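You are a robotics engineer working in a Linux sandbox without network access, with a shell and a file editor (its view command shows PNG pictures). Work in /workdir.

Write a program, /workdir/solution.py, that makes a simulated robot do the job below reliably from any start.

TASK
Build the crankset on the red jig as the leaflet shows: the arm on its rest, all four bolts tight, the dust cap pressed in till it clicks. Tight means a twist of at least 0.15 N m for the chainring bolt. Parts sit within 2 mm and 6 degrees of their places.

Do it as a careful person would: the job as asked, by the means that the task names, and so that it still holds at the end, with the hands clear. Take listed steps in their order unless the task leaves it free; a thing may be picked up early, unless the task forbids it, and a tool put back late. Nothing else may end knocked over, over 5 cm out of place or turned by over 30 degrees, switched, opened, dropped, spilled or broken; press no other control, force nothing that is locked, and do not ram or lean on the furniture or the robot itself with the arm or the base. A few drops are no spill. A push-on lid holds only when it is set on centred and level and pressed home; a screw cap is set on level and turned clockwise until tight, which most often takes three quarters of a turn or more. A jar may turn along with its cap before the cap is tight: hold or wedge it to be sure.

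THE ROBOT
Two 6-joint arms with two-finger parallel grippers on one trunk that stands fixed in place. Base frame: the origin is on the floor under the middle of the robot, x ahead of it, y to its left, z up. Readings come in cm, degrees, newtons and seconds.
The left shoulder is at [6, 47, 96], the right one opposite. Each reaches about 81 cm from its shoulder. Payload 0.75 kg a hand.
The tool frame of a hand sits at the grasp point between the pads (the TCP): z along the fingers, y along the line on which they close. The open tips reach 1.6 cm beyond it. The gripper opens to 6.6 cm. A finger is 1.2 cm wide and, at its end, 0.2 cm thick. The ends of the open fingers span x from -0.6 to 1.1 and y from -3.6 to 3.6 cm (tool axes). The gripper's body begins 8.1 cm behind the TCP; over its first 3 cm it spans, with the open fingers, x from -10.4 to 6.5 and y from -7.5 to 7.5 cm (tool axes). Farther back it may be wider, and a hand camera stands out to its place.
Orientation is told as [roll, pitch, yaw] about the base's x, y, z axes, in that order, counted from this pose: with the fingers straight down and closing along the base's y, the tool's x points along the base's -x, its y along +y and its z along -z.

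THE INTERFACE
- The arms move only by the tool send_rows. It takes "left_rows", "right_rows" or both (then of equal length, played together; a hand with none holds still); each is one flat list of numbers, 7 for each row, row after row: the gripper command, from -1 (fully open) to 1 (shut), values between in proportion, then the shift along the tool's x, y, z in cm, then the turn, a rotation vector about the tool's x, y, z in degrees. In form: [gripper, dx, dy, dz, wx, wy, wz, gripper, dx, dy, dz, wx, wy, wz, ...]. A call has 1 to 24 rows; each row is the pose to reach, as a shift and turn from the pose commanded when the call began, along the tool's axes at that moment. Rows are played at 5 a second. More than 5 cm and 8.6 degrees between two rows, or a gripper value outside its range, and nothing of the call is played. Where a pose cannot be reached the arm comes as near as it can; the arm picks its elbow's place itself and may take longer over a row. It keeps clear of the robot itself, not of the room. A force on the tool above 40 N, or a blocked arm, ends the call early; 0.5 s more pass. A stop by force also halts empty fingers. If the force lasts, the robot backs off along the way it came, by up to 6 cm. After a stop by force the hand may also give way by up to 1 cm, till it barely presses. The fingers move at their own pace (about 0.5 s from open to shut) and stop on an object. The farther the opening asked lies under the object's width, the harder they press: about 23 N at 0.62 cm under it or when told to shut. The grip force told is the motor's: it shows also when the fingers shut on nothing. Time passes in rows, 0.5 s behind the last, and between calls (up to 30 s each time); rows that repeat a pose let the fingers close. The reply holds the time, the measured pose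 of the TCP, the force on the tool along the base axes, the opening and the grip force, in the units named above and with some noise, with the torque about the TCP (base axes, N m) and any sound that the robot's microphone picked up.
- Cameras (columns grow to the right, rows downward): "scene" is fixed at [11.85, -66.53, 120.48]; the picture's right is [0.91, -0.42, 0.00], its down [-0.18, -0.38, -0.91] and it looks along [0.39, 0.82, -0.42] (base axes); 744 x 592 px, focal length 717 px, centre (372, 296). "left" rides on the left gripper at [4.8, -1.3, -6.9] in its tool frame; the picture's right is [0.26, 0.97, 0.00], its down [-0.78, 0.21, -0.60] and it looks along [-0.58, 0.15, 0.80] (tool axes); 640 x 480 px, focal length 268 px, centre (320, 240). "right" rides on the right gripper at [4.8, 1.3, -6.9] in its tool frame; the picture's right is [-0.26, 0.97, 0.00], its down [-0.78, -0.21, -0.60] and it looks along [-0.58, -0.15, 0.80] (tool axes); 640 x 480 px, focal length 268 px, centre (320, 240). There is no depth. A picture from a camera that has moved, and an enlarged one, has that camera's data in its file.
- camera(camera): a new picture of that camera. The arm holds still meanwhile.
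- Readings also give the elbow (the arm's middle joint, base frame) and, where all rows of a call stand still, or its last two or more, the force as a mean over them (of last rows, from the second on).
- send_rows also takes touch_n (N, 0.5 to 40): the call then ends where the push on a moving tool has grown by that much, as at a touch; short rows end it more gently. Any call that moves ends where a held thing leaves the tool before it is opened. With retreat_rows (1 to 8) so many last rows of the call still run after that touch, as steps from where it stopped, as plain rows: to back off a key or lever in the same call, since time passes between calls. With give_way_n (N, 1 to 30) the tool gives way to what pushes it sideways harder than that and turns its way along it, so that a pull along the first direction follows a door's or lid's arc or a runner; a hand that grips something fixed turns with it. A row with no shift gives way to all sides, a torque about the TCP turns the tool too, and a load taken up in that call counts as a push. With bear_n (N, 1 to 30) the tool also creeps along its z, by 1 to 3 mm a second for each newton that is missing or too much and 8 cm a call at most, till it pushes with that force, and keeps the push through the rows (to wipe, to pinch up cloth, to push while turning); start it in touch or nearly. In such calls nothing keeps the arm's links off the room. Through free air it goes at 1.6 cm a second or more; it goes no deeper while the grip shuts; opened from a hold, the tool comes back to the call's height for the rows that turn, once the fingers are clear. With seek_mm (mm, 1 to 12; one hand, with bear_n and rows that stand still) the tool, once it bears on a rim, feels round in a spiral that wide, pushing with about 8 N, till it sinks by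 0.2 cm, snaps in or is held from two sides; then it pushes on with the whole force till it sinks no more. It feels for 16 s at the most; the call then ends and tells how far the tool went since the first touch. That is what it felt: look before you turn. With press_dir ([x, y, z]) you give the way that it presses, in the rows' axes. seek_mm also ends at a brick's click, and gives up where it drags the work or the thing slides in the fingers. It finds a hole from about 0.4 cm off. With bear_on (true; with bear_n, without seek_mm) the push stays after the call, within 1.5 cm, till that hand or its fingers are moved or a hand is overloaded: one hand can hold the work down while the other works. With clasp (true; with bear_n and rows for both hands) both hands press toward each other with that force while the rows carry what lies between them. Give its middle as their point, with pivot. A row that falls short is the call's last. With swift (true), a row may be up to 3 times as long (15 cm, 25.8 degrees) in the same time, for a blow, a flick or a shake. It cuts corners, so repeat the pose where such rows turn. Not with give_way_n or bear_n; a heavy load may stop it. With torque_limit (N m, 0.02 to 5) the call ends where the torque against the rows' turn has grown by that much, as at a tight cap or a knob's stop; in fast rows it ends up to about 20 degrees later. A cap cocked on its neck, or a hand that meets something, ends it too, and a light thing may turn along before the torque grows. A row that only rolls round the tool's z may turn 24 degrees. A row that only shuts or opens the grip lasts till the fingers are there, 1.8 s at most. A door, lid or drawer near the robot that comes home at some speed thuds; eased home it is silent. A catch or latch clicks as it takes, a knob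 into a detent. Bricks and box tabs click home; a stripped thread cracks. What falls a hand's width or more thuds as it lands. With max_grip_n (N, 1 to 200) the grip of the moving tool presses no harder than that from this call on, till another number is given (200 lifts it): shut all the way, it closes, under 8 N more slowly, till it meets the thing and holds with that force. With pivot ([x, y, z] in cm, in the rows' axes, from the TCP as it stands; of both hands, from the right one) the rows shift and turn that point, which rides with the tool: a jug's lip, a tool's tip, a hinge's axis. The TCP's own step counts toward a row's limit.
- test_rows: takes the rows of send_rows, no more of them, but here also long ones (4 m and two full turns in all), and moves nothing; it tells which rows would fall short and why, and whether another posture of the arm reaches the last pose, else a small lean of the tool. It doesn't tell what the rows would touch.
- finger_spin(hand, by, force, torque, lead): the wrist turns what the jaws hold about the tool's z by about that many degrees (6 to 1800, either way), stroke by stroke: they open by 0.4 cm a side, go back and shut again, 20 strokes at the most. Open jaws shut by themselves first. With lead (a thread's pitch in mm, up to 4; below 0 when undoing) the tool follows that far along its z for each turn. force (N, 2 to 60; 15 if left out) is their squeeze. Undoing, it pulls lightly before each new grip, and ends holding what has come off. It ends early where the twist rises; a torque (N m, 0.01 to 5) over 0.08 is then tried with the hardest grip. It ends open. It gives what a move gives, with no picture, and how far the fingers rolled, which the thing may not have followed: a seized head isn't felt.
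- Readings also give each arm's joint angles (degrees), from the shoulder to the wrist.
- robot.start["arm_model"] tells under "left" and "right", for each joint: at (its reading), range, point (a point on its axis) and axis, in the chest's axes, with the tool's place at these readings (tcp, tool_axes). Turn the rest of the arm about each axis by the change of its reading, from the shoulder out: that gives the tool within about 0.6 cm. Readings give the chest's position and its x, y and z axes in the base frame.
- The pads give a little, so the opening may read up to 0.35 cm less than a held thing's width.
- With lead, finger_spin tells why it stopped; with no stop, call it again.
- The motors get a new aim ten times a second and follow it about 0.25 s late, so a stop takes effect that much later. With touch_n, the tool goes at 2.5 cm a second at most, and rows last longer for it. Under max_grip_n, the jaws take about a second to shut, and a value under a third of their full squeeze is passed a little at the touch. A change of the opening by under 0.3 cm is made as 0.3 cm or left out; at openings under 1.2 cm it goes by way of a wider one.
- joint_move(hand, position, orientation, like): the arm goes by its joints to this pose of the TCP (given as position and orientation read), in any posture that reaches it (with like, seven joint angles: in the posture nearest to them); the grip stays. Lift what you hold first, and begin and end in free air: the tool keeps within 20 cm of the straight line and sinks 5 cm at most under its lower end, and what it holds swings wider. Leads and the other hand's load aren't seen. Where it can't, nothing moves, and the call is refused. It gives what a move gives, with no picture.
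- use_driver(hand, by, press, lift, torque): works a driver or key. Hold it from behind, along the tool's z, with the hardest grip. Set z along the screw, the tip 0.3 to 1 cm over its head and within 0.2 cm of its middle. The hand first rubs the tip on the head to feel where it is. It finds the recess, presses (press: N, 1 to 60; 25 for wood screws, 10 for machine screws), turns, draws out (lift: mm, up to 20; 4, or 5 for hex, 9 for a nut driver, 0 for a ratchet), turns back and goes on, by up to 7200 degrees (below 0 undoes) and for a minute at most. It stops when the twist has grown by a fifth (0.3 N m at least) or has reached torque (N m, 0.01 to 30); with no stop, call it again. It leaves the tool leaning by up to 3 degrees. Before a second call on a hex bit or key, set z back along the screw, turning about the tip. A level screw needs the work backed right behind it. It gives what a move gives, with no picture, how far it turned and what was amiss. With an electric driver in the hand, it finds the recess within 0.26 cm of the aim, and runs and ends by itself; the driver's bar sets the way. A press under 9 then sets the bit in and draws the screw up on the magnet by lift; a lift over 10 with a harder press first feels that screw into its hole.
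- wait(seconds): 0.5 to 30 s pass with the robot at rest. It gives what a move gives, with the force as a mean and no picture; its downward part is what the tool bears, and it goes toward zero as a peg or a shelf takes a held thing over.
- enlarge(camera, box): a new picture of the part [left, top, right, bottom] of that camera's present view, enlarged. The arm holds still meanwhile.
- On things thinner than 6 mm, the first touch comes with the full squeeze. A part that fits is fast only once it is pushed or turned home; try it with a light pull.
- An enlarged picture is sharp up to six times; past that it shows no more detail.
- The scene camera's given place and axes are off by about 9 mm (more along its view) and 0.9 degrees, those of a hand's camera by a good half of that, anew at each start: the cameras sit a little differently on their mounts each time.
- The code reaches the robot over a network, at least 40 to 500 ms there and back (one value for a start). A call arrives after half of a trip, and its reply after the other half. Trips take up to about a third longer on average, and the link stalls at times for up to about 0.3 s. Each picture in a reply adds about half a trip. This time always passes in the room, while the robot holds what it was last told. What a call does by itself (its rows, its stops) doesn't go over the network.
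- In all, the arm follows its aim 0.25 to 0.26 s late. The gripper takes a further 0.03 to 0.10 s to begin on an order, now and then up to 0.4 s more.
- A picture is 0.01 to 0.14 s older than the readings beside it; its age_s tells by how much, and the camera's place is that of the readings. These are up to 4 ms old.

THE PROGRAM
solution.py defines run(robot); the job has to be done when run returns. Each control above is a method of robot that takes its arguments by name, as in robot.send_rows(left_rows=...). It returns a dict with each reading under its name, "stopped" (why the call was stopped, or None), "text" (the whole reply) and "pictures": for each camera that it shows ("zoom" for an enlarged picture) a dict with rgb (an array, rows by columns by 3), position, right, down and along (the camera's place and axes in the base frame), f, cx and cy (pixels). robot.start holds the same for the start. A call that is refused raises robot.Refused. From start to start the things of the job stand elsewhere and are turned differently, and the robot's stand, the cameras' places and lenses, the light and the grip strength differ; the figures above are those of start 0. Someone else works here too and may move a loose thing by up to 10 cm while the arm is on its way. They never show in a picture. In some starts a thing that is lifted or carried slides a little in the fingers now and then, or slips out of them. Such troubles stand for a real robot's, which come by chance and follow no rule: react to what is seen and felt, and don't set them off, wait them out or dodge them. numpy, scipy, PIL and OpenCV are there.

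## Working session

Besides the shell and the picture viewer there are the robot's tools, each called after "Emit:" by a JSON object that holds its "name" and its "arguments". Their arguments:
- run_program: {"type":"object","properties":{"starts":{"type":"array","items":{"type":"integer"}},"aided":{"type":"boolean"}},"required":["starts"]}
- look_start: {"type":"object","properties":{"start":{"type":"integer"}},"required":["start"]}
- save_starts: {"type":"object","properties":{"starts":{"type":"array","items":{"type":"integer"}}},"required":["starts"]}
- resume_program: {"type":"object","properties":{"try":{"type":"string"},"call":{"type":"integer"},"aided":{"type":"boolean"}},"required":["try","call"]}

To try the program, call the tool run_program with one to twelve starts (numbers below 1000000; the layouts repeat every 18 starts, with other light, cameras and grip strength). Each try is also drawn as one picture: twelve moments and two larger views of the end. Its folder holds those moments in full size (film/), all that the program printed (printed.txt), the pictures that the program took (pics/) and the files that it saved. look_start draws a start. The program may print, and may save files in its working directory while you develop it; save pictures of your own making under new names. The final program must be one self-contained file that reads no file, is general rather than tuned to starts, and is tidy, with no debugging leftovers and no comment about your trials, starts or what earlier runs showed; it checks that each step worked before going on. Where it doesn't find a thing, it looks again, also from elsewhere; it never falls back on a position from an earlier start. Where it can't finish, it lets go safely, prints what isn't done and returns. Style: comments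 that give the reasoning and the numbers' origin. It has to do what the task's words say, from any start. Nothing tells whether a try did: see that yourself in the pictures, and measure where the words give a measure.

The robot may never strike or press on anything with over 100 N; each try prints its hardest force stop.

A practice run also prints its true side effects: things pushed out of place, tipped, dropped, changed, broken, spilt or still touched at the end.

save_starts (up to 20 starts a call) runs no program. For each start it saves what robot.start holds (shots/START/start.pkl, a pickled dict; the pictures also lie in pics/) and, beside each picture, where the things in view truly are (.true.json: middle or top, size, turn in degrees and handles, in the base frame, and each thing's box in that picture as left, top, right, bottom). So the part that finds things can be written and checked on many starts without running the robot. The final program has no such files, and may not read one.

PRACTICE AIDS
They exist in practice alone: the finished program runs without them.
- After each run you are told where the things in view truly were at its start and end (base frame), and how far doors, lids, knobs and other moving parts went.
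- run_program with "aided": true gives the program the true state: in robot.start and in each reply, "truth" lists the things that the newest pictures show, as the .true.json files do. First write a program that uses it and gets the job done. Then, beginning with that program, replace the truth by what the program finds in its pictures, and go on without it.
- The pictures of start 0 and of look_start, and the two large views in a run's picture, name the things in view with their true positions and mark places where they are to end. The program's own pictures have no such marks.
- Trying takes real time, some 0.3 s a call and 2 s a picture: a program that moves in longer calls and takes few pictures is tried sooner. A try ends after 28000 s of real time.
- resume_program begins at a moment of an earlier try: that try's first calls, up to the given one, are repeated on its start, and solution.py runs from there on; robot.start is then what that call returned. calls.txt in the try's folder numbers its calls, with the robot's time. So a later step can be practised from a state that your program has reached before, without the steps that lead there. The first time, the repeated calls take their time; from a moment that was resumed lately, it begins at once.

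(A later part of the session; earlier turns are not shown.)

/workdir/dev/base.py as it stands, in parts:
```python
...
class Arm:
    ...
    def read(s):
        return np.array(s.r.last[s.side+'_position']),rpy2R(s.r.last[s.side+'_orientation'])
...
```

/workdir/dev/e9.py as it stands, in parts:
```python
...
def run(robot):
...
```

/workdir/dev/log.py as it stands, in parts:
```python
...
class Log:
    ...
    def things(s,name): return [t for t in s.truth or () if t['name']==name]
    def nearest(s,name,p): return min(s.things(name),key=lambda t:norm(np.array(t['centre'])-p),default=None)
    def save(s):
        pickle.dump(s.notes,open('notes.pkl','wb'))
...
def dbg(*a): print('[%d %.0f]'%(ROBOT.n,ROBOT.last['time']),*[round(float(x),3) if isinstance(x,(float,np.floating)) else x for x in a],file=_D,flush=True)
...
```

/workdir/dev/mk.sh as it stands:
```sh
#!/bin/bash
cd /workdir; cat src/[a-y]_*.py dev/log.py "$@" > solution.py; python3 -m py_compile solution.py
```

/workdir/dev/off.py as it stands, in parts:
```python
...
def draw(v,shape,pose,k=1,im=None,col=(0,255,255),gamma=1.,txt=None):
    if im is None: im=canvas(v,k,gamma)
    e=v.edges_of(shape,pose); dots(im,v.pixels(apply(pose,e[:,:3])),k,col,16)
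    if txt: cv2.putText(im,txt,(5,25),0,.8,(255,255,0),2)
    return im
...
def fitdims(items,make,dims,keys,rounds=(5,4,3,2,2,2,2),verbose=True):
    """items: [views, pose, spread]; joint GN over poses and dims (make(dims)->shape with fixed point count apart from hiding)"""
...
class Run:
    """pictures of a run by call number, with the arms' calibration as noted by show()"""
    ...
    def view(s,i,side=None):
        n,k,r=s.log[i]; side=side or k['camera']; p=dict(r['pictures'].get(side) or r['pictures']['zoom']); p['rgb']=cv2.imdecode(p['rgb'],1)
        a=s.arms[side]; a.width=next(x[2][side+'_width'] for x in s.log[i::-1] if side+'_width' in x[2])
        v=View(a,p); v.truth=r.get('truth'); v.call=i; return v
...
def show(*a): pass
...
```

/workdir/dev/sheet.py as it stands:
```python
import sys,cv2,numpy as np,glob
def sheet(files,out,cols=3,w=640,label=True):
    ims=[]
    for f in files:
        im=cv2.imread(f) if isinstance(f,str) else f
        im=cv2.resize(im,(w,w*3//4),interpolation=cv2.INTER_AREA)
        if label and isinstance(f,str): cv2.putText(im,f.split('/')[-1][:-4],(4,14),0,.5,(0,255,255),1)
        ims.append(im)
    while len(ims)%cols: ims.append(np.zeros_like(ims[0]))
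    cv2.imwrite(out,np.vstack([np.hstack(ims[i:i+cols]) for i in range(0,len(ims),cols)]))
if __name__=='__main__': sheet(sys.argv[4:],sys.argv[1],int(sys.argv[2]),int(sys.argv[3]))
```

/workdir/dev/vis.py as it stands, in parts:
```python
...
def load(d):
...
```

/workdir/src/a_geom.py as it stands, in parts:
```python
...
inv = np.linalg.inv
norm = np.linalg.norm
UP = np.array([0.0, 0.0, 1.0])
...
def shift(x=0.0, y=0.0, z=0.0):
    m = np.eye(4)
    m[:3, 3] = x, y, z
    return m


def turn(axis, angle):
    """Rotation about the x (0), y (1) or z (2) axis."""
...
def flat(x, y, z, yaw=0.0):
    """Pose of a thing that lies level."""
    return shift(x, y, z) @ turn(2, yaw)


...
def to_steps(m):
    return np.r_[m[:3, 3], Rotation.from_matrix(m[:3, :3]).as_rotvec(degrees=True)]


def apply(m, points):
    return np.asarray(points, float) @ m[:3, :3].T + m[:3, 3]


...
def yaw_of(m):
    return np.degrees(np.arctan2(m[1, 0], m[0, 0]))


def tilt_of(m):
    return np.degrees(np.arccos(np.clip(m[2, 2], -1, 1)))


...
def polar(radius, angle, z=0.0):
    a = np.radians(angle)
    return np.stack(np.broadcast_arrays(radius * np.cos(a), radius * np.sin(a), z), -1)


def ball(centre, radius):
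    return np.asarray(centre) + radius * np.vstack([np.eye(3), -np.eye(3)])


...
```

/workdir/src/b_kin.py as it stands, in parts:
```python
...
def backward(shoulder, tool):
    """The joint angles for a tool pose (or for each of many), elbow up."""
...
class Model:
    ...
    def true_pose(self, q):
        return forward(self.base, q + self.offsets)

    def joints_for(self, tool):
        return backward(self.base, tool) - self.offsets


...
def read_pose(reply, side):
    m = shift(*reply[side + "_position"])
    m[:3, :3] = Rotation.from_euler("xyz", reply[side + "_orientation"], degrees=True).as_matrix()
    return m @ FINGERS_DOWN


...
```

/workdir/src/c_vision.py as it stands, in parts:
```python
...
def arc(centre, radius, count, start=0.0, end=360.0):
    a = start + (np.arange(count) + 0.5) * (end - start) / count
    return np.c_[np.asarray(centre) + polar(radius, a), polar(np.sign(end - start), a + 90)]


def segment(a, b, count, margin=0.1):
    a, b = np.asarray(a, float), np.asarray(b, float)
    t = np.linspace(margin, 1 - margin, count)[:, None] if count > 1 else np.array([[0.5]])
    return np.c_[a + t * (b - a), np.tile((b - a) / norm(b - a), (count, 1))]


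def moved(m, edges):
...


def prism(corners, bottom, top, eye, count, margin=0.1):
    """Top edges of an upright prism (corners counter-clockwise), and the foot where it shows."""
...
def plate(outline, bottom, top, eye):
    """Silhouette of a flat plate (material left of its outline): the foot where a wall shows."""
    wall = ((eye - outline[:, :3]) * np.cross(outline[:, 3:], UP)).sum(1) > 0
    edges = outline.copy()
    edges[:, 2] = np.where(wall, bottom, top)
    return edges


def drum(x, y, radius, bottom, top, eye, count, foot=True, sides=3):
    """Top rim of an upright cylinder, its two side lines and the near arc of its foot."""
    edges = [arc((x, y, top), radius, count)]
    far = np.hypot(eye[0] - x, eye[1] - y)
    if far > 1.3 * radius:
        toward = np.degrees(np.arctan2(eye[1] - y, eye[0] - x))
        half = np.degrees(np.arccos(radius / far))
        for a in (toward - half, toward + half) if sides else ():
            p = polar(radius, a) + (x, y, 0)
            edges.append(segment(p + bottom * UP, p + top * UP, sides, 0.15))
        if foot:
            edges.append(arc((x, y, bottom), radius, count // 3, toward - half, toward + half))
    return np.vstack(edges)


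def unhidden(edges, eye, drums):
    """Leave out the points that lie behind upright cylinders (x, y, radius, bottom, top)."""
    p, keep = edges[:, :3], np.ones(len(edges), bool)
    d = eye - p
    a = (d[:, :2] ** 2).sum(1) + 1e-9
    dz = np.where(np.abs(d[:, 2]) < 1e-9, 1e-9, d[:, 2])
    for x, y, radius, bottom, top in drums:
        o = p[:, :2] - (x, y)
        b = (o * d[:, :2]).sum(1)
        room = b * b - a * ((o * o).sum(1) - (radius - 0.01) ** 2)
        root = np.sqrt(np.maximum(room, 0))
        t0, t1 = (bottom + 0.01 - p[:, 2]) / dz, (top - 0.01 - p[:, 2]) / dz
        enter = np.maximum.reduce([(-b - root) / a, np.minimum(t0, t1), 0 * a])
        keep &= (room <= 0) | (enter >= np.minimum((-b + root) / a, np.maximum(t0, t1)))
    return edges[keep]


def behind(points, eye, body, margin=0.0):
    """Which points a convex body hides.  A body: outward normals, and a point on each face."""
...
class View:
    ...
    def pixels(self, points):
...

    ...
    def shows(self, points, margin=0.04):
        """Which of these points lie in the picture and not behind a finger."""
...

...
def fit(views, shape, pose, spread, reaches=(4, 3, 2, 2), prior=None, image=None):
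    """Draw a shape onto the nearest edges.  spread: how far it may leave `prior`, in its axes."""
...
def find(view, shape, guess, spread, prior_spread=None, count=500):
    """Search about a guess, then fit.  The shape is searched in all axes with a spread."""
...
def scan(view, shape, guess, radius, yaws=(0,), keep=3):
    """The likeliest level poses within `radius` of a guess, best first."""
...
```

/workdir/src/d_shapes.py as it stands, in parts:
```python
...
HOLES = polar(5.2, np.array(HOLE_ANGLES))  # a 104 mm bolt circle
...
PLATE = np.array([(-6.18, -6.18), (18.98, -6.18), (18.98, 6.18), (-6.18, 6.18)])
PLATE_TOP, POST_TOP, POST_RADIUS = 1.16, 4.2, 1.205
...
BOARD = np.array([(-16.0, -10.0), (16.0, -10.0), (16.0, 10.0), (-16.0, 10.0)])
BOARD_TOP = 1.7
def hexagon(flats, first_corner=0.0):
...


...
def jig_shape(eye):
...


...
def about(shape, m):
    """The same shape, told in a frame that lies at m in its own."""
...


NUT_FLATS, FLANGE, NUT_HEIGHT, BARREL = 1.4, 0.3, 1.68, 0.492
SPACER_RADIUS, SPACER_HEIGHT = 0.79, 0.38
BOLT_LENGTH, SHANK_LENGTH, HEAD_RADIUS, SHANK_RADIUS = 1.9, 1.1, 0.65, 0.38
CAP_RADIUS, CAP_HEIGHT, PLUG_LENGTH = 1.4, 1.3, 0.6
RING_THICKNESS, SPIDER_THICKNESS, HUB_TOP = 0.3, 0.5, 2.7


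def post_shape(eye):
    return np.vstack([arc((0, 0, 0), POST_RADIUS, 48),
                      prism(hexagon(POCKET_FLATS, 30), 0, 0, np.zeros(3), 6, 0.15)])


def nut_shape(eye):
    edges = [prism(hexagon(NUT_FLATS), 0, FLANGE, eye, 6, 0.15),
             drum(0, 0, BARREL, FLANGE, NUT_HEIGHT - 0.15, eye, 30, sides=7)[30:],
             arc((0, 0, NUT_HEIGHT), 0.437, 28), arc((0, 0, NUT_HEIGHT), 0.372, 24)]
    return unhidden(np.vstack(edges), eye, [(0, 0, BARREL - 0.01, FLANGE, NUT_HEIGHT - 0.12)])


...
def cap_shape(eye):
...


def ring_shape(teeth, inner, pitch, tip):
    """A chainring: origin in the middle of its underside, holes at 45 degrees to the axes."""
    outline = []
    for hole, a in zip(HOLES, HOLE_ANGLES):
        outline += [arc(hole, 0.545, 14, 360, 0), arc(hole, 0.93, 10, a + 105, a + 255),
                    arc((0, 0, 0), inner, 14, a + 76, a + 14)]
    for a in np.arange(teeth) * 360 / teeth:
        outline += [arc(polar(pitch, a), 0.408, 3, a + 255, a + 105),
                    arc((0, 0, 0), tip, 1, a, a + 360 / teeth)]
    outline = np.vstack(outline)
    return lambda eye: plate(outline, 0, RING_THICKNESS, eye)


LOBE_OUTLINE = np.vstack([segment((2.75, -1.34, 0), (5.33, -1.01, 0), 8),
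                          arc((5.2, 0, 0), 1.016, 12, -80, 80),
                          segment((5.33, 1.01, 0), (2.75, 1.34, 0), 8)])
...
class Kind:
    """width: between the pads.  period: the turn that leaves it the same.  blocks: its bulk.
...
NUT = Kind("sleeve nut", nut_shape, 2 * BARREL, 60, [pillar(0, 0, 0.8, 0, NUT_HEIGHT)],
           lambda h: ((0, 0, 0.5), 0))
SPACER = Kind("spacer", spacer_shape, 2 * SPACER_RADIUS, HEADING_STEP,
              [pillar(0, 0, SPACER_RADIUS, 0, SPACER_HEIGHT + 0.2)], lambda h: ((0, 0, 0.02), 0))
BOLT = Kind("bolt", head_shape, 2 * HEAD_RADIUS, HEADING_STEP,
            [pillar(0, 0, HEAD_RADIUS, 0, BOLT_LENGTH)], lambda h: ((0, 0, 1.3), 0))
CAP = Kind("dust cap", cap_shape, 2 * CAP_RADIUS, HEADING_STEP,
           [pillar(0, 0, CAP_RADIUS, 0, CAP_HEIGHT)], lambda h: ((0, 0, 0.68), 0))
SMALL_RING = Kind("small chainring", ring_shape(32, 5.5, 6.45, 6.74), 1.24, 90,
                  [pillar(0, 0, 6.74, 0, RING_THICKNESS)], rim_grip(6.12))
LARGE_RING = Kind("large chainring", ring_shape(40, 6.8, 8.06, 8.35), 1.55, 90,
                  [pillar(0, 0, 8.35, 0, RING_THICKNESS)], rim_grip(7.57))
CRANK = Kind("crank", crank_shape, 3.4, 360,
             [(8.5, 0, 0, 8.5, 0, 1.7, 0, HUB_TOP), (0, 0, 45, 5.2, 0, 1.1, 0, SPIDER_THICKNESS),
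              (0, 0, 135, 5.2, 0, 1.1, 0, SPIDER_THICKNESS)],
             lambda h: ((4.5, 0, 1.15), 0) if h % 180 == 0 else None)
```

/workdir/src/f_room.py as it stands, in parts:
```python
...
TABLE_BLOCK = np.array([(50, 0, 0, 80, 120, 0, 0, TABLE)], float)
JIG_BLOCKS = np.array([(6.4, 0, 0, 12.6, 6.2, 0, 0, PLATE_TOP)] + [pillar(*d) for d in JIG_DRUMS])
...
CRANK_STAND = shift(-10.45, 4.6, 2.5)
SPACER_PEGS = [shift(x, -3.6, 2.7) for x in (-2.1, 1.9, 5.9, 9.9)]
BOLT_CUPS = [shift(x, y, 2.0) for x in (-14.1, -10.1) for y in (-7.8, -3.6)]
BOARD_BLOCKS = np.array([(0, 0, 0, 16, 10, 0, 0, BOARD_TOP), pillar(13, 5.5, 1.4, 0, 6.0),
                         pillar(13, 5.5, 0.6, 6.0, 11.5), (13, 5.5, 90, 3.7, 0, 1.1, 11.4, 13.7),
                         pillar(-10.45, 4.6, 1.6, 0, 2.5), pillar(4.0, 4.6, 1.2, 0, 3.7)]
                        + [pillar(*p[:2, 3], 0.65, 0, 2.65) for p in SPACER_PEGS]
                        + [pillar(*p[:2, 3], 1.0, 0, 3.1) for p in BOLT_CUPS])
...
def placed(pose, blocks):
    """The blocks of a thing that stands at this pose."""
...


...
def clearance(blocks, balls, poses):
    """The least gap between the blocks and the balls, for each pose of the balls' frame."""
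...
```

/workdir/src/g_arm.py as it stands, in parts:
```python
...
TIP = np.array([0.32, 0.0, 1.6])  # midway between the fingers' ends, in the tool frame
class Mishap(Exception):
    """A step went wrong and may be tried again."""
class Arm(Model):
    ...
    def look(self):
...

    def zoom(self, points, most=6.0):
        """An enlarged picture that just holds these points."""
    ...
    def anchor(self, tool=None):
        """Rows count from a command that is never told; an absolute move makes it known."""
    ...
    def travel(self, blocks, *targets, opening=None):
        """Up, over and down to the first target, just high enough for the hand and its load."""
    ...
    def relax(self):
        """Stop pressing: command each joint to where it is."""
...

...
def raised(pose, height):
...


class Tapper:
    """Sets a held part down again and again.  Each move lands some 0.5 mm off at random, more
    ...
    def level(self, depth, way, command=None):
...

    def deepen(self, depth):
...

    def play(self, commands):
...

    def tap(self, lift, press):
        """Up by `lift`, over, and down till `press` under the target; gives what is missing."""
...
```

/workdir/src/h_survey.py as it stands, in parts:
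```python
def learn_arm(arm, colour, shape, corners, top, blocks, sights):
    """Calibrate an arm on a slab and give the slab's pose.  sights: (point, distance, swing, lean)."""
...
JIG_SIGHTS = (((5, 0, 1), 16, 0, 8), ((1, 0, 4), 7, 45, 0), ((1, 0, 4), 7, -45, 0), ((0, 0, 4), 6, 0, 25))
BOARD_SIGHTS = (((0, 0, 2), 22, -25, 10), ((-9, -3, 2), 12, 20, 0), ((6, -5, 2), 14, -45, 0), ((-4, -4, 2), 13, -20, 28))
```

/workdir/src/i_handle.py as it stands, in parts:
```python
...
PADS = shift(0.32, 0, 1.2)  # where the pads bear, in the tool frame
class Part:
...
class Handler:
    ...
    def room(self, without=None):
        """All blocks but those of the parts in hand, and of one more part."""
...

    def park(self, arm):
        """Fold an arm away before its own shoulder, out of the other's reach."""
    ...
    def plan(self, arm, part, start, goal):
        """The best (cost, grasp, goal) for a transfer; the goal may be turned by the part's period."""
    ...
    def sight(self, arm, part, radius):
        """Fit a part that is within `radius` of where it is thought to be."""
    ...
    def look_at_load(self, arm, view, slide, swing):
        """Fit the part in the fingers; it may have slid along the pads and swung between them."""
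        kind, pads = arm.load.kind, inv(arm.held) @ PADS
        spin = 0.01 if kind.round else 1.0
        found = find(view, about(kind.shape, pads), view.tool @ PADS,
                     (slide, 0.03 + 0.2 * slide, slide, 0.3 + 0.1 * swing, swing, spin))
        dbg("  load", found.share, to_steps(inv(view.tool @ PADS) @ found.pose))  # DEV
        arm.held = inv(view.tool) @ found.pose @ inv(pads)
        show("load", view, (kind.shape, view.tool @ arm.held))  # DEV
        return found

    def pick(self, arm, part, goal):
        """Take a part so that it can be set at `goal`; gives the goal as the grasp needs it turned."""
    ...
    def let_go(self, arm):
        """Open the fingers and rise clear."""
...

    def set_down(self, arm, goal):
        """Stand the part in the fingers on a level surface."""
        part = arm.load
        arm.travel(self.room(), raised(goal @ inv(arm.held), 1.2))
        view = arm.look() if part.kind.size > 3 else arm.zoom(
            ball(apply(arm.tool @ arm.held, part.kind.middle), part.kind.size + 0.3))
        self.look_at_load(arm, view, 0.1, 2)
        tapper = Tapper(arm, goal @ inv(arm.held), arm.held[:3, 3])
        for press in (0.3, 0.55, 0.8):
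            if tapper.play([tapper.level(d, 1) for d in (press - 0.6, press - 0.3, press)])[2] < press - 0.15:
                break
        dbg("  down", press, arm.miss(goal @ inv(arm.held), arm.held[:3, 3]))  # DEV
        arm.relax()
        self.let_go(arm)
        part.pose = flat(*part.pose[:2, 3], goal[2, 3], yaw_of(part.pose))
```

View /tmp/a.png

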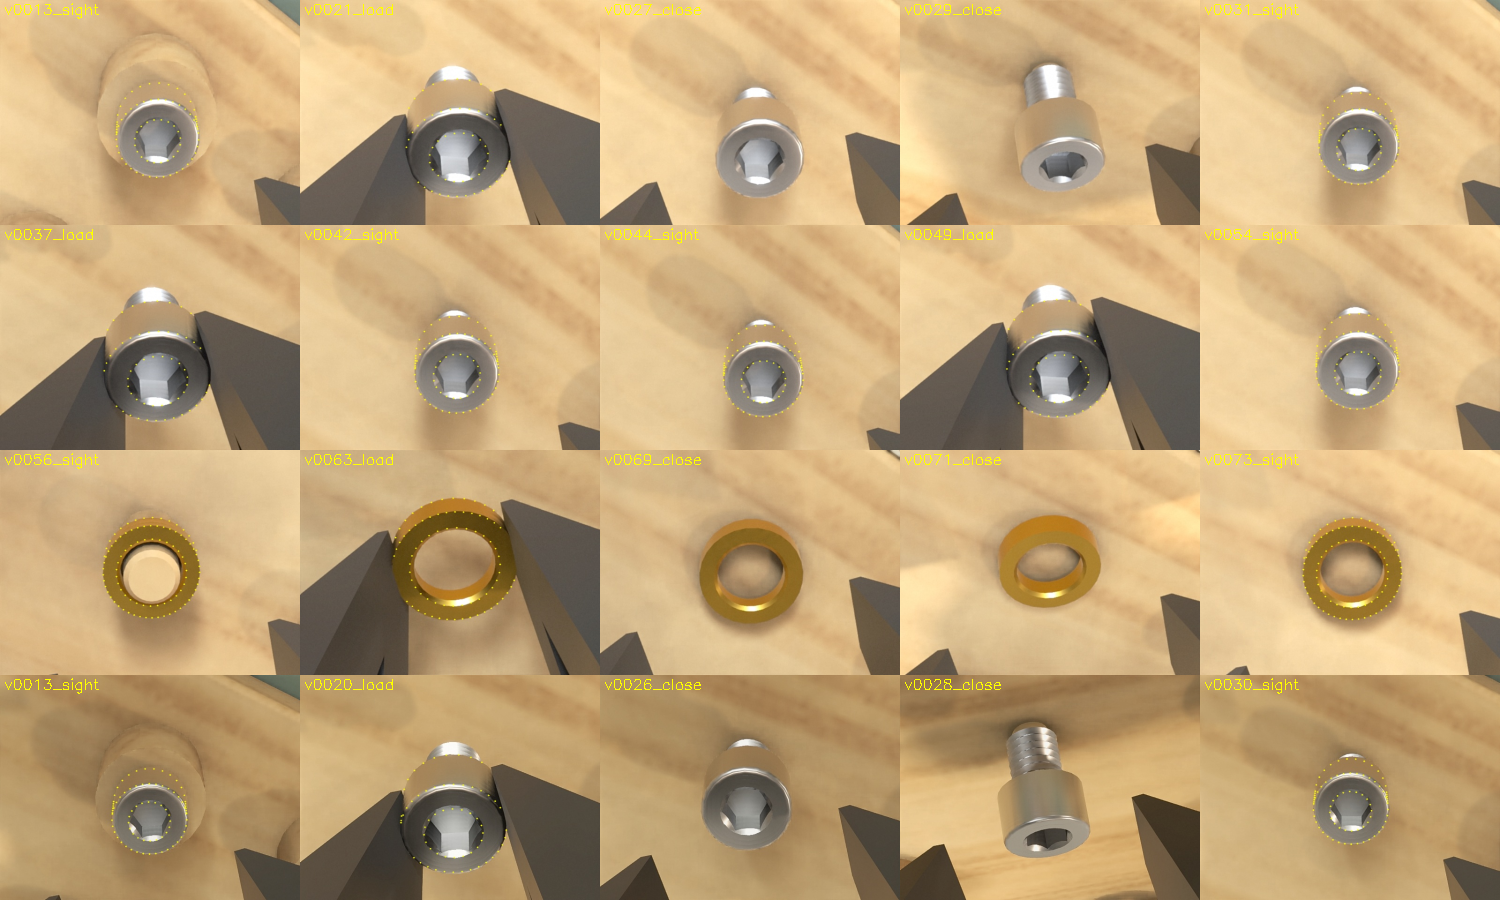

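```bash
cd /workdir; sed -n '31,60p' runs/012_start12/dbg.txt | cut -c1-130; cat > /tmp/t2.py <<'E'
exec(open('dev/off.py').read())
for run,rng in(('012_start12',(range(20,25),range(36,41),range(49,55))),('012_start5',(range(21,26),range(37,42),range(49,54)))):
  R=Run(run); a=R.arms['right']
  for g in rng:
    p0=None
    for i in g:
        n,k,r=R.log[i]
        if 'right_position' in r:
            T=a.true_pose(backward(a.shoulder,read_pose(r,'right'))); p=apply(T,TIP); p0=p if p0 is None else p0
            print(run[-2:],i,n,len(k.get('right_rows',[]))//7,(turn(2,-r['right_joint angles'][0]*0-a.joints_for(T)[0])[:3,:3]@(p-p0)*10).round(1),r['right_width'],r['right_contact_force'],r['stopped'])
E
python3 /tmp/t2.py; python3 dev/sheet.py /tmp/a.png 4 360 runs/012_start12/v00{49,54}_*.jpg runs/012_start5/v00{79,96}_*.jpg
```

```text
[54 68] ([36.0, -26.1, 76.3], 73, [75.2, 77.3], [1.3, 1.3, 1.9])
[54 68] == chainring spacer 0
[56 70]   sight spacer 0.947 [ 0.23 -0.05  0.1   0.01  0.01  0.  ]
[56 70]   grasp 0.006 lean 0.013 q [ 21.82  21.78 118.98   1.71  38.68   2.94]
[58 73]      tap [ 0.2  -0.09  0.96] -0.259
[59 75]      tap [-1.   -0.23 -0.6 ] 0.138
[60 76]   gripped [-0.08 -0.06 -0.06  0.14] width 1.44 33.5
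[61 77] ([39.2, -33.4, 79.4], 1, [79.2, 79.6], [1.6, 1.5, 0.4])
[63 79]   load 0.987 [-0.07 -0.01  0.05 -0.17 -0.82  0.  ]
[64 80]   down 0.3 [0.08 0.06 0.04 0.06]
[71 88] ([34.9, -30.5, 75.9], 0, [75.7, 76.1], [1.6, 1.5, 0.4])
[71 88] == chainring spacer 1
[73 91]   sight spacer 1.0 [-0.05 -0.02  0.15  0.02  0.    0.  ]
[73 91]   grasp 0.005 lean 0.023 q [ 29.51  20.67 124.12   1.7   34.65   0.7 ]
[75 94]      tap [ 1.16 -0.71  0.43] 0.106
[76 95]   gripped [ 0.14 -0.01  0.04  0.11] width 1.44 32.9
[77 96] ([35.3, -30.3, 78.9], 10, [78.5, 79.3], [1.6, 1.5, 0.4])
[79 97]   load 0.566 [-0.15  0.    0.07  0.57 -0.72 -0.  ]
[80 99]   down 0.3 [ 0.09  0.06 -0.04  0.07]
[84 102]   sight spacer 0.979 [ 0.13 -0.11  0.16  0.03  0.    0.  ]
[84 102] ([34.9, -30.6, 75.9], 0, [75.7, 76.1], [1.6, 1.5, 0.4])
[84 102] == dust cap 0
[86 105]   sight dust cap 0.952 [0.04 0.3  0.07 0.02 0.02 0.  ]
[86 105]   grasp 0.975 lean 0.023 q [ 14.11  12.78 144.36   1.76  22.33   4.54]
[88 108]      tap [ 0.96 -0.39  1.41] 0.039
[89 110]      tap [-0.9   0.7   0.42] -0.157
[90 111]   gripped [-0.1   0.05  0.04 -0.16] width 2.65 33.4
[91 112] ([29.5, -40.8, 77.2], 1, [76.5, 77.9], [2.8, 2.8, 1.3])
[93 115]   load 0.967 [ 0.02 -0.01  0.    0.41  0.    0.  ]
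[94 116]   down 0.3 [ 0.12  0.11 -0.   -0.17]
12 21 send_rows 3 [0. 0. 0.] 1.21 [-5.5, -3.6, 13.6] None
12 22 send_rows 1 [ 0.7  0.  -0. ] 1.17 [-0.1, 0.5, -1.1] None
12 23 send_rows 1 [ 0.7 -0.1  0.6] 2.5 [-0.2, -0.2, -1.2] None
12 24 send_rows 5 [ 5.4 -0.6 33.1] 2.5 [1.7, 2.5, -7.8] None
12 37 send_rows 3 [0. 0. 0.] 1.17 [-6.8, -4.4, 15.1] None
12 38 send_rows 1 [ 0.4 -0.   0.3] 1.17 [-2.3, -2.1, -1.9] None
12 39 send_rows 1 [ 0.6 -0.1  0.4] 2.46 [0.8, 0.0, -2.3] None
12 40 send_rows 5 [ 4.5 -0.  33.6] 2.46 [0.9, 0.3, -7.2] None
12 50 send_rows 3 [0. 0. 0.] 1.17 [-5.4, -3.4, 14.6] None
12 51 send_rows 1 [ 0.2 -0.   0.4] 1.17 [1.6, 1.2, -4.7] None
12 52 send_rows 1 [-0.  -0.3  0.5] 2.46 [1.3, 0.5, -7.0] None
12 53 send_rows 5 [ 4.2 -2.  34.8] 2.46 [-0.3, 0.3, -7.9] None
t5 22 send_rows 3 [0. 0. 0.] 1.18 [-8.3, -10.9, 10.6] None
t5 23 send_rows 1 [0.3 0.1 0.1] 1.18 [0.8, 2.2, -0.8] None
t5 24 send_rows 1 [0.5 0.1 0.3] 2.46 [0.8, 0.9, -1.8] None
t5 25 send_rows 5 [ 3.1  0.3 32.9] 2.46 [1.8, 2.5, -7.5] None
t5 38 send_rows 3 [0. 0. 0.] 1.18 [-2.9, -4.6, 8.5] None
t5 39 send_rows 1 [0.2 0.  0.1] 1.18 [1.0, 2.2, -2.9] None
t5 40 send_rows 1 [0.3 0.1 0.3] 2.46 [1.9, 2.1, -2.6] None
t5 41 send_rows 5 [ 2.5  0.2 33.2] 2.46 [2.3, 2.1, -6.5] None
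t5 50 send_rows 3 [0. 0. 0.] 1.16 [-2.0, -3.1, 9.2] None
t5 51 send_rows 1 [ 0.2  0.  -0. ] 1.16 [4.7, 6.0, -1.4] None
t5 52 send_rows 1 [0.3 0.1 0.1] 2.46 [5.1, 6.2, -1.6] None
t5 53 send_rows 5 [ 1.9  0.3 32.3] 2.46 [0.9, 0.4, -7.4] None
```

View /tmp/a.png

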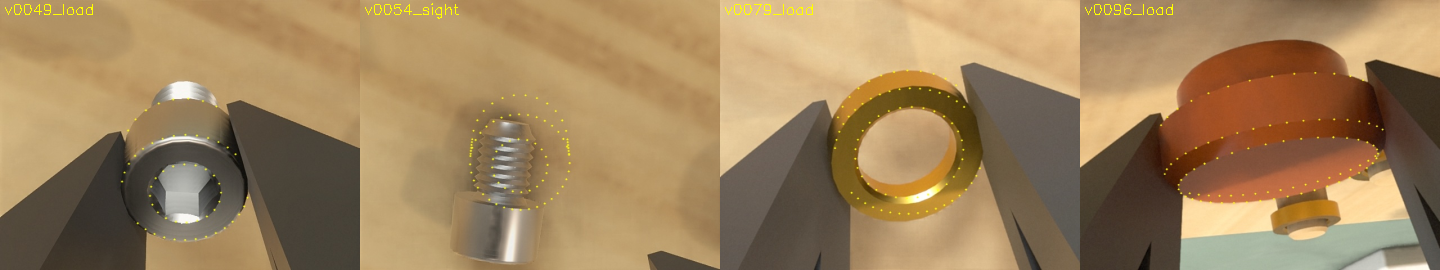

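```bash
cd /workdir; cat > /tmp/t2.py <<'E'
exec(open('dev/off.py').read())
R5=Run('012_start5'); R12=Run('012_start12')
def near(eye,r,z,n,half=75):
    t=np.degrees(np.arctan2(eye[1],eye[0])); return arc((0,0,z),r,n,t-half,t+half)
def sides(eye,r,z0,z1,n):
    t=np.degrees(np.arctan2(eye[1],eye[0])); h=np.degrees(np.arccos(min(1,r/np.hypot(*eye[:2]))))
    return np.vstack([segment(polar(r,a,z0),polar(r,a,z1),n,.1) for a in(t-h,t+h)])
def mk_bolt(d,eye,hide):
    e=np.vstack([near(-eye,d['rf'],d['zf'],24,85),near(eye,d['rn'],d['zn'],20,80),near(eye,.65,d['z0'],20),sides(eye,.65,1.1,1.8,6),arc((0,0,1.9),d['rs'],24),near(eye,d['rt'],0.02,8,50),sides(eye,d['rk'],.3,1.1,6)])
    return unhidden(e,eye,[(0,0,.62,1.15,1.78)]) if hide else e
def mk_sp(d,eye,hide):
    e=np.vstack([arc((0,0,.4),d['r'],48),near(eye,d['r'],d['z0'],16),arc((0,0,.4),d['rc'],30),near(-eye,d['ri'],d['zi'],12,60),near(eye,d['ri'],d['zc'],12,60)]); return e
def mk_cap(d,eye,hide):
    e=np.vstack([cap_shape(eye),near(eye,d['rp'],d['zp'],16,60)]); return unhidden(e,eye,[(0,0,1.38,.62,1.1)]) if hide else e
ims=[]
def go(mk,dims,keys,specs,zs=.05):
    items=[]
    for run,call,ref in specs:
        v=run.view(call); sh=lambda e:mk(dims,e,True); P=[n for n in run.shows if n[2]==ref][0][7][0]
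        if call!=ref: P=max((find(v,sh,p,[.08,.08,.05,.1,.1,.01]) for p in scan(v,sh,P,.5)),key=lambda f:f.share).pose
        f=find(v,sh,P,[.05,.05,.05,.5,.5,.01]); items.append([[v],f.pose,[.3,.3,.1,1,1,.01]])
    fitdims(items,mk,dims,keys)
    for it in items:
        f=fit(it[0],sh,it[1],[.1,.1,.1,1,1,.01]); v=it[0][0]; c=v.pixels(apply(f.pose,(0,0,.9 if mk is mk_bolt else .3))).astype(int); im=np.pad(draw(v,sh,f.pose,gamma=.8),((200,200),(200,200),(0,0)))[c[1]:c[1]+400,c[0]+20:c[0]+380].copy()
        cv2.putText(im,'%.2f z%.2f t%.1f'%(f.share,f.pose[2,3],tilt_of(f.pose)),(5,20),0,.6,(255,255,0),2); ims.append(im)
go(mk_bolt,dict(rf=.63,zf=1.86,rn=.58,zn=1.9,z0=1.1,rs=.37,rt=.28,rk=.39),['rf','rn','z0','rs','rt','rk'],[(R5,27,31),(R5,29,31),(R12,26,30),(R12,28,30),(R5,21,21),(R12,20,20)])
go(mk_sp,dict(r=.79,z0=.0,rc=.575,ri=.515,zi=.06,zc=.34),['z0','rc','ri','zi'],[(R5,69,73),(R5,71,73),(R12,69,73),(R12,71,73),(R12,63,63)])
go(mk_cap,dict(rp=1.1,zp=0.05),['rp'],[(R5,96,96)])
cv2.imwrite('/tmp/a.png',np.vstack([np.hstack(ims[i:i+4]) for i in(0,4,8)]))
E
rm /tmp/a.png; python3 /tmp/t2.py
```

```text
{'rf': '0.639(0.001)', 'rn': '0.591(0.001)', 'z0': '1.098(0.002)', 'rs': '0.373(0.001)', 'rt': '0.292(0.003)', 'rk': '0.390(0.002)'}
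{'z0': '0.045(0.002)', 'rc': '0.565(0.001)', 'ri': '0.511(0.001)', 'zi': '0.093(0.002)'}
{'rp': '1.113(0.005)'}
```

View /tmp/a.png

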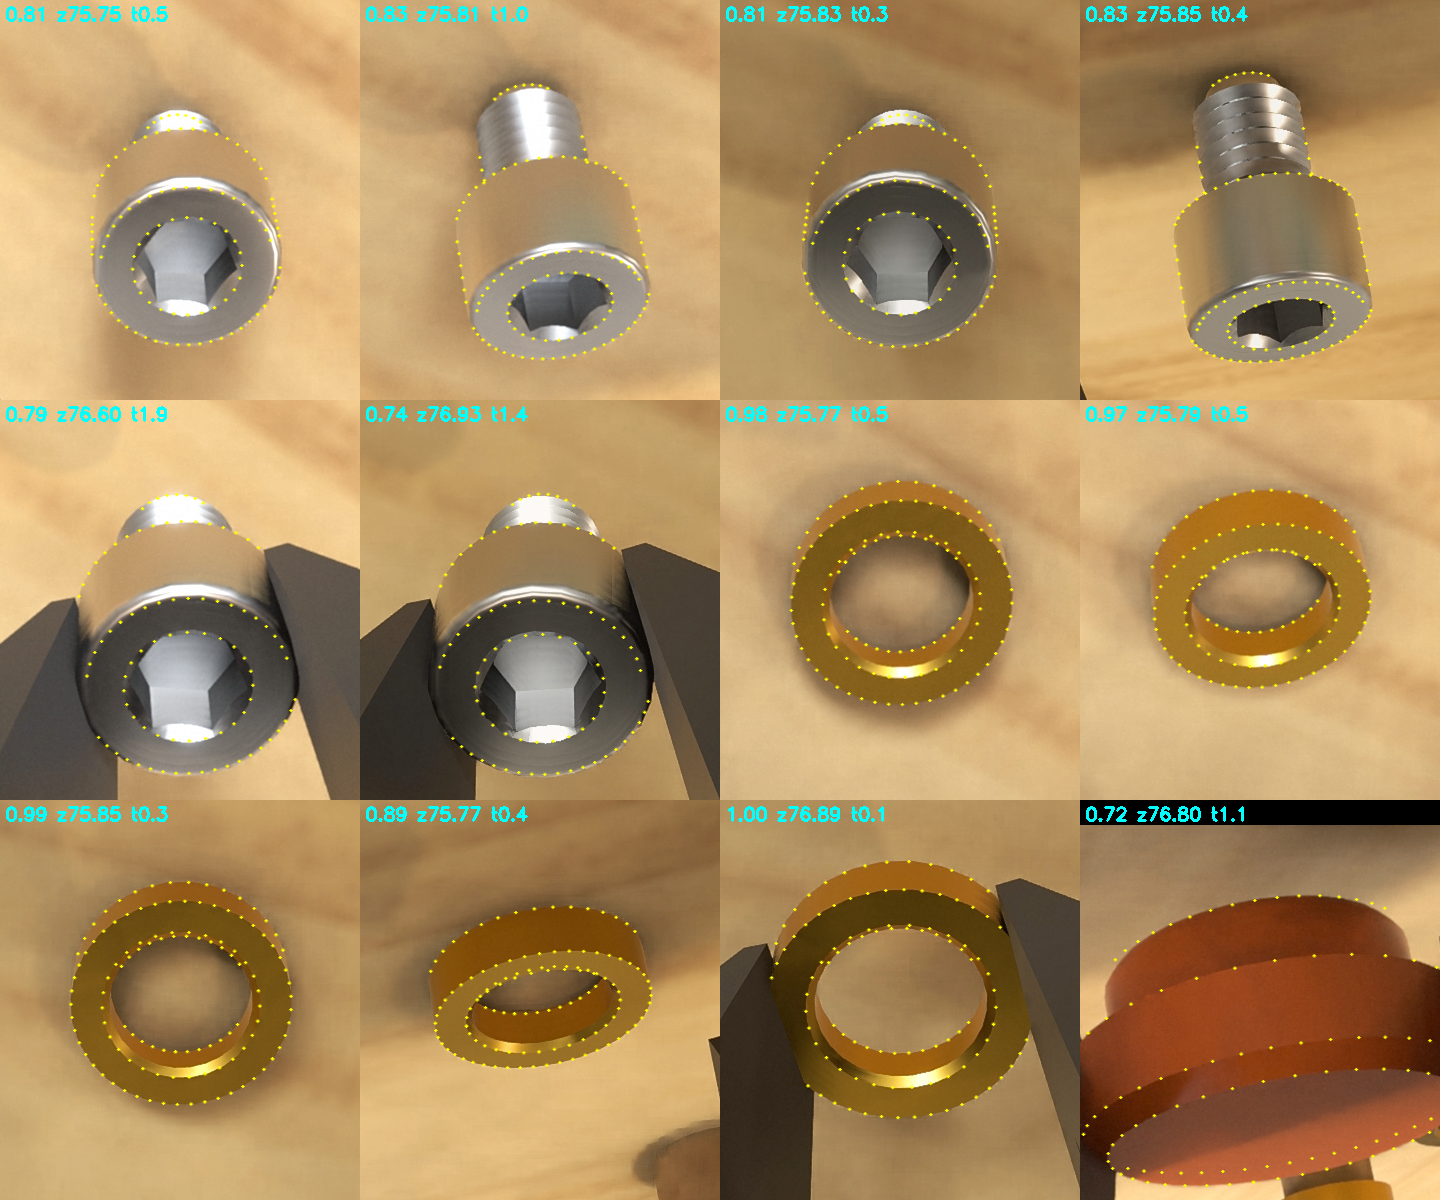

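```bash
cd /workdir; python3 - <<'E'
p='/workdir/src/c_vision.py'; s=open(p).read()
a=s.index('def drum('); b=s.index('def unhidden')
s=s[:a]+'''def facing(eye, radius, z, count, half=75):
    """The arc of a circle about the z axis that lies toward `eye`."""
    toward = np.degrees(np.arctan2(eye[1], eye[0]))
    return arc((0, 0, z), radius, count, toward - half, toward + half)


def wall(eye, radius, bottom, top, sides, foot):
    """The two side lines of a cylinder about the z axis, and the near arc of its foot."""
    far = np.hypot(eye[0], eye[1])
    if far < 1.3 * radius:
        return np.zeros((0, 6))
    toward, half = np.degrees(np.arctan2(eye[1], eye[0])), np.degrees(np.arccos(radius / far))
    return np.vstack([segment(polar(radius, a, bottom), polar(radius, a, top), sides, 0.15)
                      for a in (toward - half, toward + half)]
                     + [facing(eye, radius, bottom, foot, half)])


'''+s[b:]
s=s.replace('''    wall = ((eye - outline[:, :3]) * np.cross(outline[:, 3:], UP)).sum(1) > 0
    edges = outline.copy()
    edges[:, 2] = np.where(wall, bottom, top)''','''    shows = ((eye - outline[:, :3]) * np.cross(outline[:, 3:], UP)).sum(1) > 0
    edges = outline.copy()
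    edges[:, 2] = np.where(shows, bottom, top)''')
open(p,'w').write(s)

p='/workdir/src/d_shapes.py'; s=open(p).read()
s=s.replace("SPACER_RADIUS, SPACER_HEIGHT = 0.79, 0.38","SPACER_RADIUS, SPACER_HEIGHT = 0.79, 0.355").replace("1.9, 1.1, 0.65, 0.38","1.9, 1.1, 0.65, 0.39")
a=s.index('def nut_shape'); b=s.index('def ring_shape')
s=s[:a]+'''def barrel_shape(eye, bottom=FLANGE, foot=10):
    """What shows of a sleeve nut above the level `bottom`."""
    return np.vstack([wall(eye, BARREL, bottom, NUT_HEIGHT - 0.15, 7, foot),
                      arc((0, 0, NUT_HEIGHT), 0.437, 28), arc((0, 0, NUT_HEIGHT), 0.372, 24)])


def nut_shape(eye):
    return unhidden(np.vstack([prism(hexagon(NUT_FLATS), 0, FLANGE, eye, 6, 0.15), barrel_shape(eye)]),
                    eye, [(0, 0, BARREL - 0.01, FLANGE, NUT_HEIGHT - 0.12)])


def spacer_shape(eye):
    return np.vstack([arc((0, 0, SPACER_HEIGHT), SPACER_RADIUS, 48),
                      wall(eye, SPACER_RADIUS, 0, SPACER_HEIGHT, 0, 18),
                      arc((0, 0, SPACER_HEIGHT), 0.565, 30)])


def head_shape(eye):
    """A bolt's head: its rounded rim shows as the flat's edge in front, as an outline behind."""
    return np.vstack([facing(-eye, 0.639, 1.86, 24, 85), facing(eye, 0.591, BOLT_LENGTH, 20, 80),
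                      wall(eye, HEAD_RADIUS, SHANK_LENGTH, 1.8, 6, 18),
                      arc((0, 0, BOLT_LENGTH), 0.373, 24)])


def bolt_shape(eye):
    shank = wall(eye, SHANK_RADIUS, 0.13, SHANK_LENGTH, 6, 10)
    return np.vstack([head_shape(eye), unhidden(shank, eye, [(0, 0, HEAD_RADIUS, SHANK_LENGTH, 1.8)])])


def cap_shape(eye):
    return np.vstack([arc((0, 0, CAP_HEIGHT - 0.15), CAP_RADIUS, 48),
                      wall(eye, CAP_RADIUS, PLUG_LENGTH, CAP_HEIGHT - 0.15, 0, 18),
                      arc((0, 0, CAP_HEIGHT), CAP_RADIUS - 0.15, 40)])


def lobe_shape(eye):
    """The end of one of the spider's arms, in a sleeve nut's frame with x outward."""
    lobe = moved(shift(-5.2, 0, NUT_HEIGHT + 0.07), LOBE_OUTLINE)
    return np.vstack([plate(lobe, lobe[0, 2] - SPIDER_THICKNESS, lobe[0, 2], eye),
                      arc((0, 0, lobe[0, 2]), 0.53, 24), arc((0, 0, NUT_HEIGHT), 0.372, 24)])


def hub_shape(eye):
    return np.vstack([arc((0, 0, HUB_TOP), 1.87, 40), arc((0, 0, HUB_TOP), 1.145, 40)])


def stack_shape(level):
    """The jig with its four nuts, of which all above `level` shows."""
    def shape(eye):
        nuts = [moved(shift(*seat), barrel_shape(eye - seat, level - NUT_SEAT, 0))
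                for seat in HOLES + NUT_SEAT * UP]
        return np.vstack(nuts + [jig_shape(eye)[::2]] * (level == POST_TOP))
    return shape


'''+s[b:]
s=s.replace('''RING_THICKNESS, SPIDER_THICKNESS, HUB_TOP = 0.3, 0.5, 2.7
''','''RING_THICKNESS, SPIDER_THICKNESS, HUB_TOP = 0.3, 0.5, 2.7

# Heights over the table at which the parts sit on the jig.
NUT_SEAT = POST_TOP - FLANGE
NUT_TOP = NUT_SEAT + NUT_HEIGHT
SPACER_SEAT = POST_TOP + RING_THICKNESS
LARGE_RING_SEAT = SPACER_SEAT + SPACER_HEIGHT
CRANK_SEAT = LARGE_RING_SEAT + RING_THICKNESS
''')
s=s.replace('Kind("bolt", head_shape,','Kind("bolt", bolt_shape,')
open(p,'w').write(s)

p='/workdir/src/i_handle.py'; s=open(p).read()
s=s.replace('''        spin = 0.01 if kind.round else 1.0
        found = find(view, about(kind.shape, pads), view.tool @ PADS,
                     (slide, 0.03 + 0.2 * slide, slide, 0.3 + 0.1 * swing, swing, spin))
''','''        spin = 0.01 if kind.round else 1.0
        rock = 7 if kind is SPACER else 0.3 + 0.3 * swing  # a spacer is held by a line on each side
        found = find(view, about(kind.shape, pads), view.tool @ PADS,
                     (slide, 0.03 + 0.2 * slide, slide, rock, swing, spin))
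''')
a=s.index('    def set_down')
s=s[:a]+'''    def view_of_load(self, arm, *more):
        """A picture of the part in the fingers and of these points, as large as they allow."""
        kind = arm.load.kind
        if kind.size > 3:
            return arm.look()
        return arm.zoom(np.vstack([ball(apply(arm.tool @ arm.held, kind.middle), kind.size + 0.3), *more]))

    def set_down(self, arm, goal):
        """Stand the part in the fingers on a level surface."""
        part = arm.load
        arm.travel(self.room(), raised(goal @ inv(arm.held), 1.2))
        self.look_at_load(arm, self.view_of_load(arm), 0.1, 2)
        tapper = Tapper(arm, goal @ inv(arm.held), arm.held[:3, 3])
        miss = tapper.play([tapper.level(d, 1) for d in (-0.6, -0.2, 0.05)])
        if miss[2] < -0.12:
            miss = tapper.play([tapper.level(0.05 - miss[2], 1)])
        dbg("  down", miss, arm.reply[arm.side + "_contact_force"])  # DEV
        arm.relax()
        self.let_go(arm)
        part.pose = flat(*part.pose[:2, 3], goal[2, 3], yaw_of(part.pose))

    def insert(self, arm, goal, entry, landmark, place, aside=(0, 0, 0)):
        """Bring the part in the fingers into a close fit that begins `entry` over its seat `goal`.

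        The part and a landmark (a shape at `place`) are measured in one picture, taken with the
        part a little `aside` where it would hide the landmark.  Gives the Tapper that got it in.
        """
        kind, seat = arm.load.kind, goal
        for attempt in range(5):
            hover = shift(*aside) @ raised(seat, entry + 1.0) @ inv(arm.held)
            if attempt:
                arm.go(raised(arm.tool, 1.0), hover, pace=1.0, free=False)
            else:
                arm.travel(self.room(), raised(hover, 1.5), hover)
            view = self.view_of_load(arm, ball(raised(seat, entry)[:3, 3], kind.size + 0.4))
            self.look_at_load(arm, view, 0.1, 2)
            found = find(view, landmark, place, (0.08, 0.08, 0.05, 0.1, 0.1, 0.3))
            show("mark", view, (kind.shape, view.tool @ arm.held), (landmark, found.pose))  # DEV
            dbg("  mark", found.share, to_steps(inv(place) @ found.pose), "tilt", tilt_of(view.tool @ arm.held))  # DEV
            seat = flat(*found.pose[:3, 3], yaw_of(found.pose)) @ inv(place) @ goal
            mouth = raised(seat, entry)
            if kind.round:
                mouth = flat(*mouth[:3, 3], yaw_of(arm.tool @ arm.held))
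            if any(aside) or tilt_of(arm.tool @ arm.held) > 1:
                arm.go(raised(mouth, 0.8) @ inv(arm.held), pace=1.0)
            tapper = Tapper(arm, mouth @ inv(arm.held), arm.held[:3, 3])
            for _ in range(5):
                depth = tapper.tap(0.3, 0.4)[2]
                if depth > 0.15:
                    return tapper
                if depth < -0.12:  # it has not come down yet
                    tapper.deepen(-depth)
        raise Mishap(f"the {kind.name} does not go in")


'''
open(p,'w').write(s)
E
cat > dev/e10.py <<'E'
def tr(name,p): 
    t=ROBOT.nearest(name,p); return t and (t['centre'],t.get('tilt'),t.get('yaw'),t.get('foot_top_z'))
TN={'sleeve nut':'sleeve nut','spacer':'chainring spacer','bolt':'chainring bolt','dust cap':'dust cap','small chainring':'small chainring','large chainring':'large chainring','crank':'crank'}
def ckpt(H,step):
    for a in (H.left,H.right): a.robot=None; a.reply=None
    rb=H.robot; H.robot=None; K={}
    for p in H.parts: K[p]=p.kind; p.kind=p.kind.name
    d=dict(H.__dict__); d['left']=H.left.__dict__; d['right']=H.right.__dict__; d['parts']=[p.__dict__ for p in H.parts]; d['step']=step
    pickle.dump(d,open('ck%02d_%d.pkl'%(step,rb.n),'wb'))
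    for p in H.parts: p.kind=K[p]
    H.robot=rb
    for a in (H.left,H.right): a.robot=rb; a.reply=rb.last
def restore(H,d):
    d=dict(d); KK={k.name:k for k in(NUT,SPACER,BOLT,CAP,SMALL_RING,LARGE_RING,CRANK)}
    for s in('left','right'):
        a=getattr(H,s); a.__dict__.update(d.pop(s)); a.robot=H.robot; a.reply=H.robot.start
    P=[]
    for p in d.pop('parts'): q=Part(KK[p['kind']],p['pose']); q.__dict__.update({**p,'kind':q.kind}); P.append(q)
    d.pop('robot'); H.__dict__.update(d); H.parts=P; return d['step']
def setup(H):
    robot=H.robot; R,L=H.right,H.left; TT={n:robot.things(n) for n in('sleeve nut','dust cap','small chainring','large chainring')}
    R.anchor(); H.park(R)
    H.J=J=learn_arm(L,redness,jig_shape,PLATE,PLATE_TOP,JIG_BLOCKS,JIG_SIGHTS); H.furniture=np.vstack([TABLE_BLOCK,placed(J,JIG_BLOCKS)]); H.park(L)
    H.B=B=learn_arm(R,woodness,board_shape,BOARD,BOARD_TOP,BOARD_BLOCKS,BOARD_SIGHTS)
    H.furniture=np.vstack([H.furniture,placed(B,BOARD_BLOCKS)])
    lv=lambda t:flat(*t['centre'][:2],74+1.7*(t['centre'][2]>75.6))
    ring=lambda k,t:Part(k,flat(*t['centre'][:2],76.9,t['yaw']))
    H.parts=[Part(NUT,lv(t)) for t in TT['sleeve nut']]+[ring(SMALL_RING,TT['small chainring'][0])]+[Part(SPACER,B@p) for p in SPACER_PEGS]+[ring(LARGE_RING,TT['large chainring'][0]),Part(CRANK,B@CRANK_STAND)]+[Part(BOLT,B@p) for p in BOLT_CUPS]+[Part(CAP,lv(TT['dust cap'][0]))]
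def fetch(H,part,goal):
    L,R=H.left,H.right
    c=H.plan(L,part,part.pose,goal)[0]; dbg(' direct cost',c)
    if c>(6 if part.kind.size<3 else 99):
        spots=[H.J@shift(x,y) for x in range(2,20,2) for y in(-11,-13,-15)]
        spots=[s for s in spots if clearance(H.room(part),np.array([[0,0,3.05,3.0]]),s)>0 and clearance(H.room(part)[1:],np.array([[0,0,1,3.0]]),s)>0]
        s=min(spots,key=lambda s:max(norm(s[:2,3]-a.base[:2]) for a in(L,R))); dbg(' relay',s[:3,3])
        H.set_down(R,H.pick(R,part,s))
    return H.pick(L,part,goal)
def step(H,i):
    L,J=H.left,H.J; part=H.parts[i]; k=part.kind; dbg('==',i,k.name); name=TN[k.name]
    order=np.argsort([-norm(apply(J,h)-L.base) for h in HOLES])
    if k is NUT:
        h=order[i]; post=J@shift(*HOLES[h]+POST_TOP*UP); goal=post@flat(0,0,-FLANGE,30); a=(FLANGE,post_shape,post)
    elif k is SPACER:
        h=order[i-5]; goal=J@shift(*HOLES[h]+SPACER_SEAT*UP); a=(NUT_TOP-SPACER_SEAT,lambda e:barrel_shape(e,.6),J@shift(*HOLES[h]+NUT_SEAT*UP))
    elif k is SMALL_RING: goal=J@shift(z=POST_TOP); a=(NUT_TOP-POST_TOP,stack_shape(POST_TOP),J)
    elif k is LARGE_RING: goal=J@shift(z=LARGE_RING_SEAT); a=(NUT_TOP-LARGE_RING_SEAT,stack_shape(LARGE_RING_SEAT),J)
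    elif k is CRANK: goal=J@shift(z=CRANK_SEAT); a=(NUT_TOP-CRANK_SEAT,stack_shape(CRANK_SEAT),J,(-2.2,0,0))
    goal=fetch(H,part,goal); dbg(' held',tr(name,part.pose[:3,3]))
    T=H.insert(L,goal,*a); e=a[0]
    if e>.35: m=T.play([T.level(d,1) for d in np.linspace(.5,e+.1,3)]); dbg(' seat',m,e)
    L.relax(); H.let_go(L); part.pose=goal; H.sight(L,part,.3); dbg(' END',goal[:3,3],tr(name,goal[:3,3]))
def run(robot):
    robot=Log(robot)
    try:
        H=Handler(robot)
        if RESUME: first=restore(H,pickle.load(open(RESUME,'rb')))
        else: setup(H); first=0
        for i in range(first,11):
            ckpt(H,i); step(H,i)
        ckpt(H,11)
    except Mishap as e: dbg('MISHAP',e)
    finally: robot.save()
RESUME=None
E
dev/mk.sh dev/e10.py
```

```text
(no output)
```

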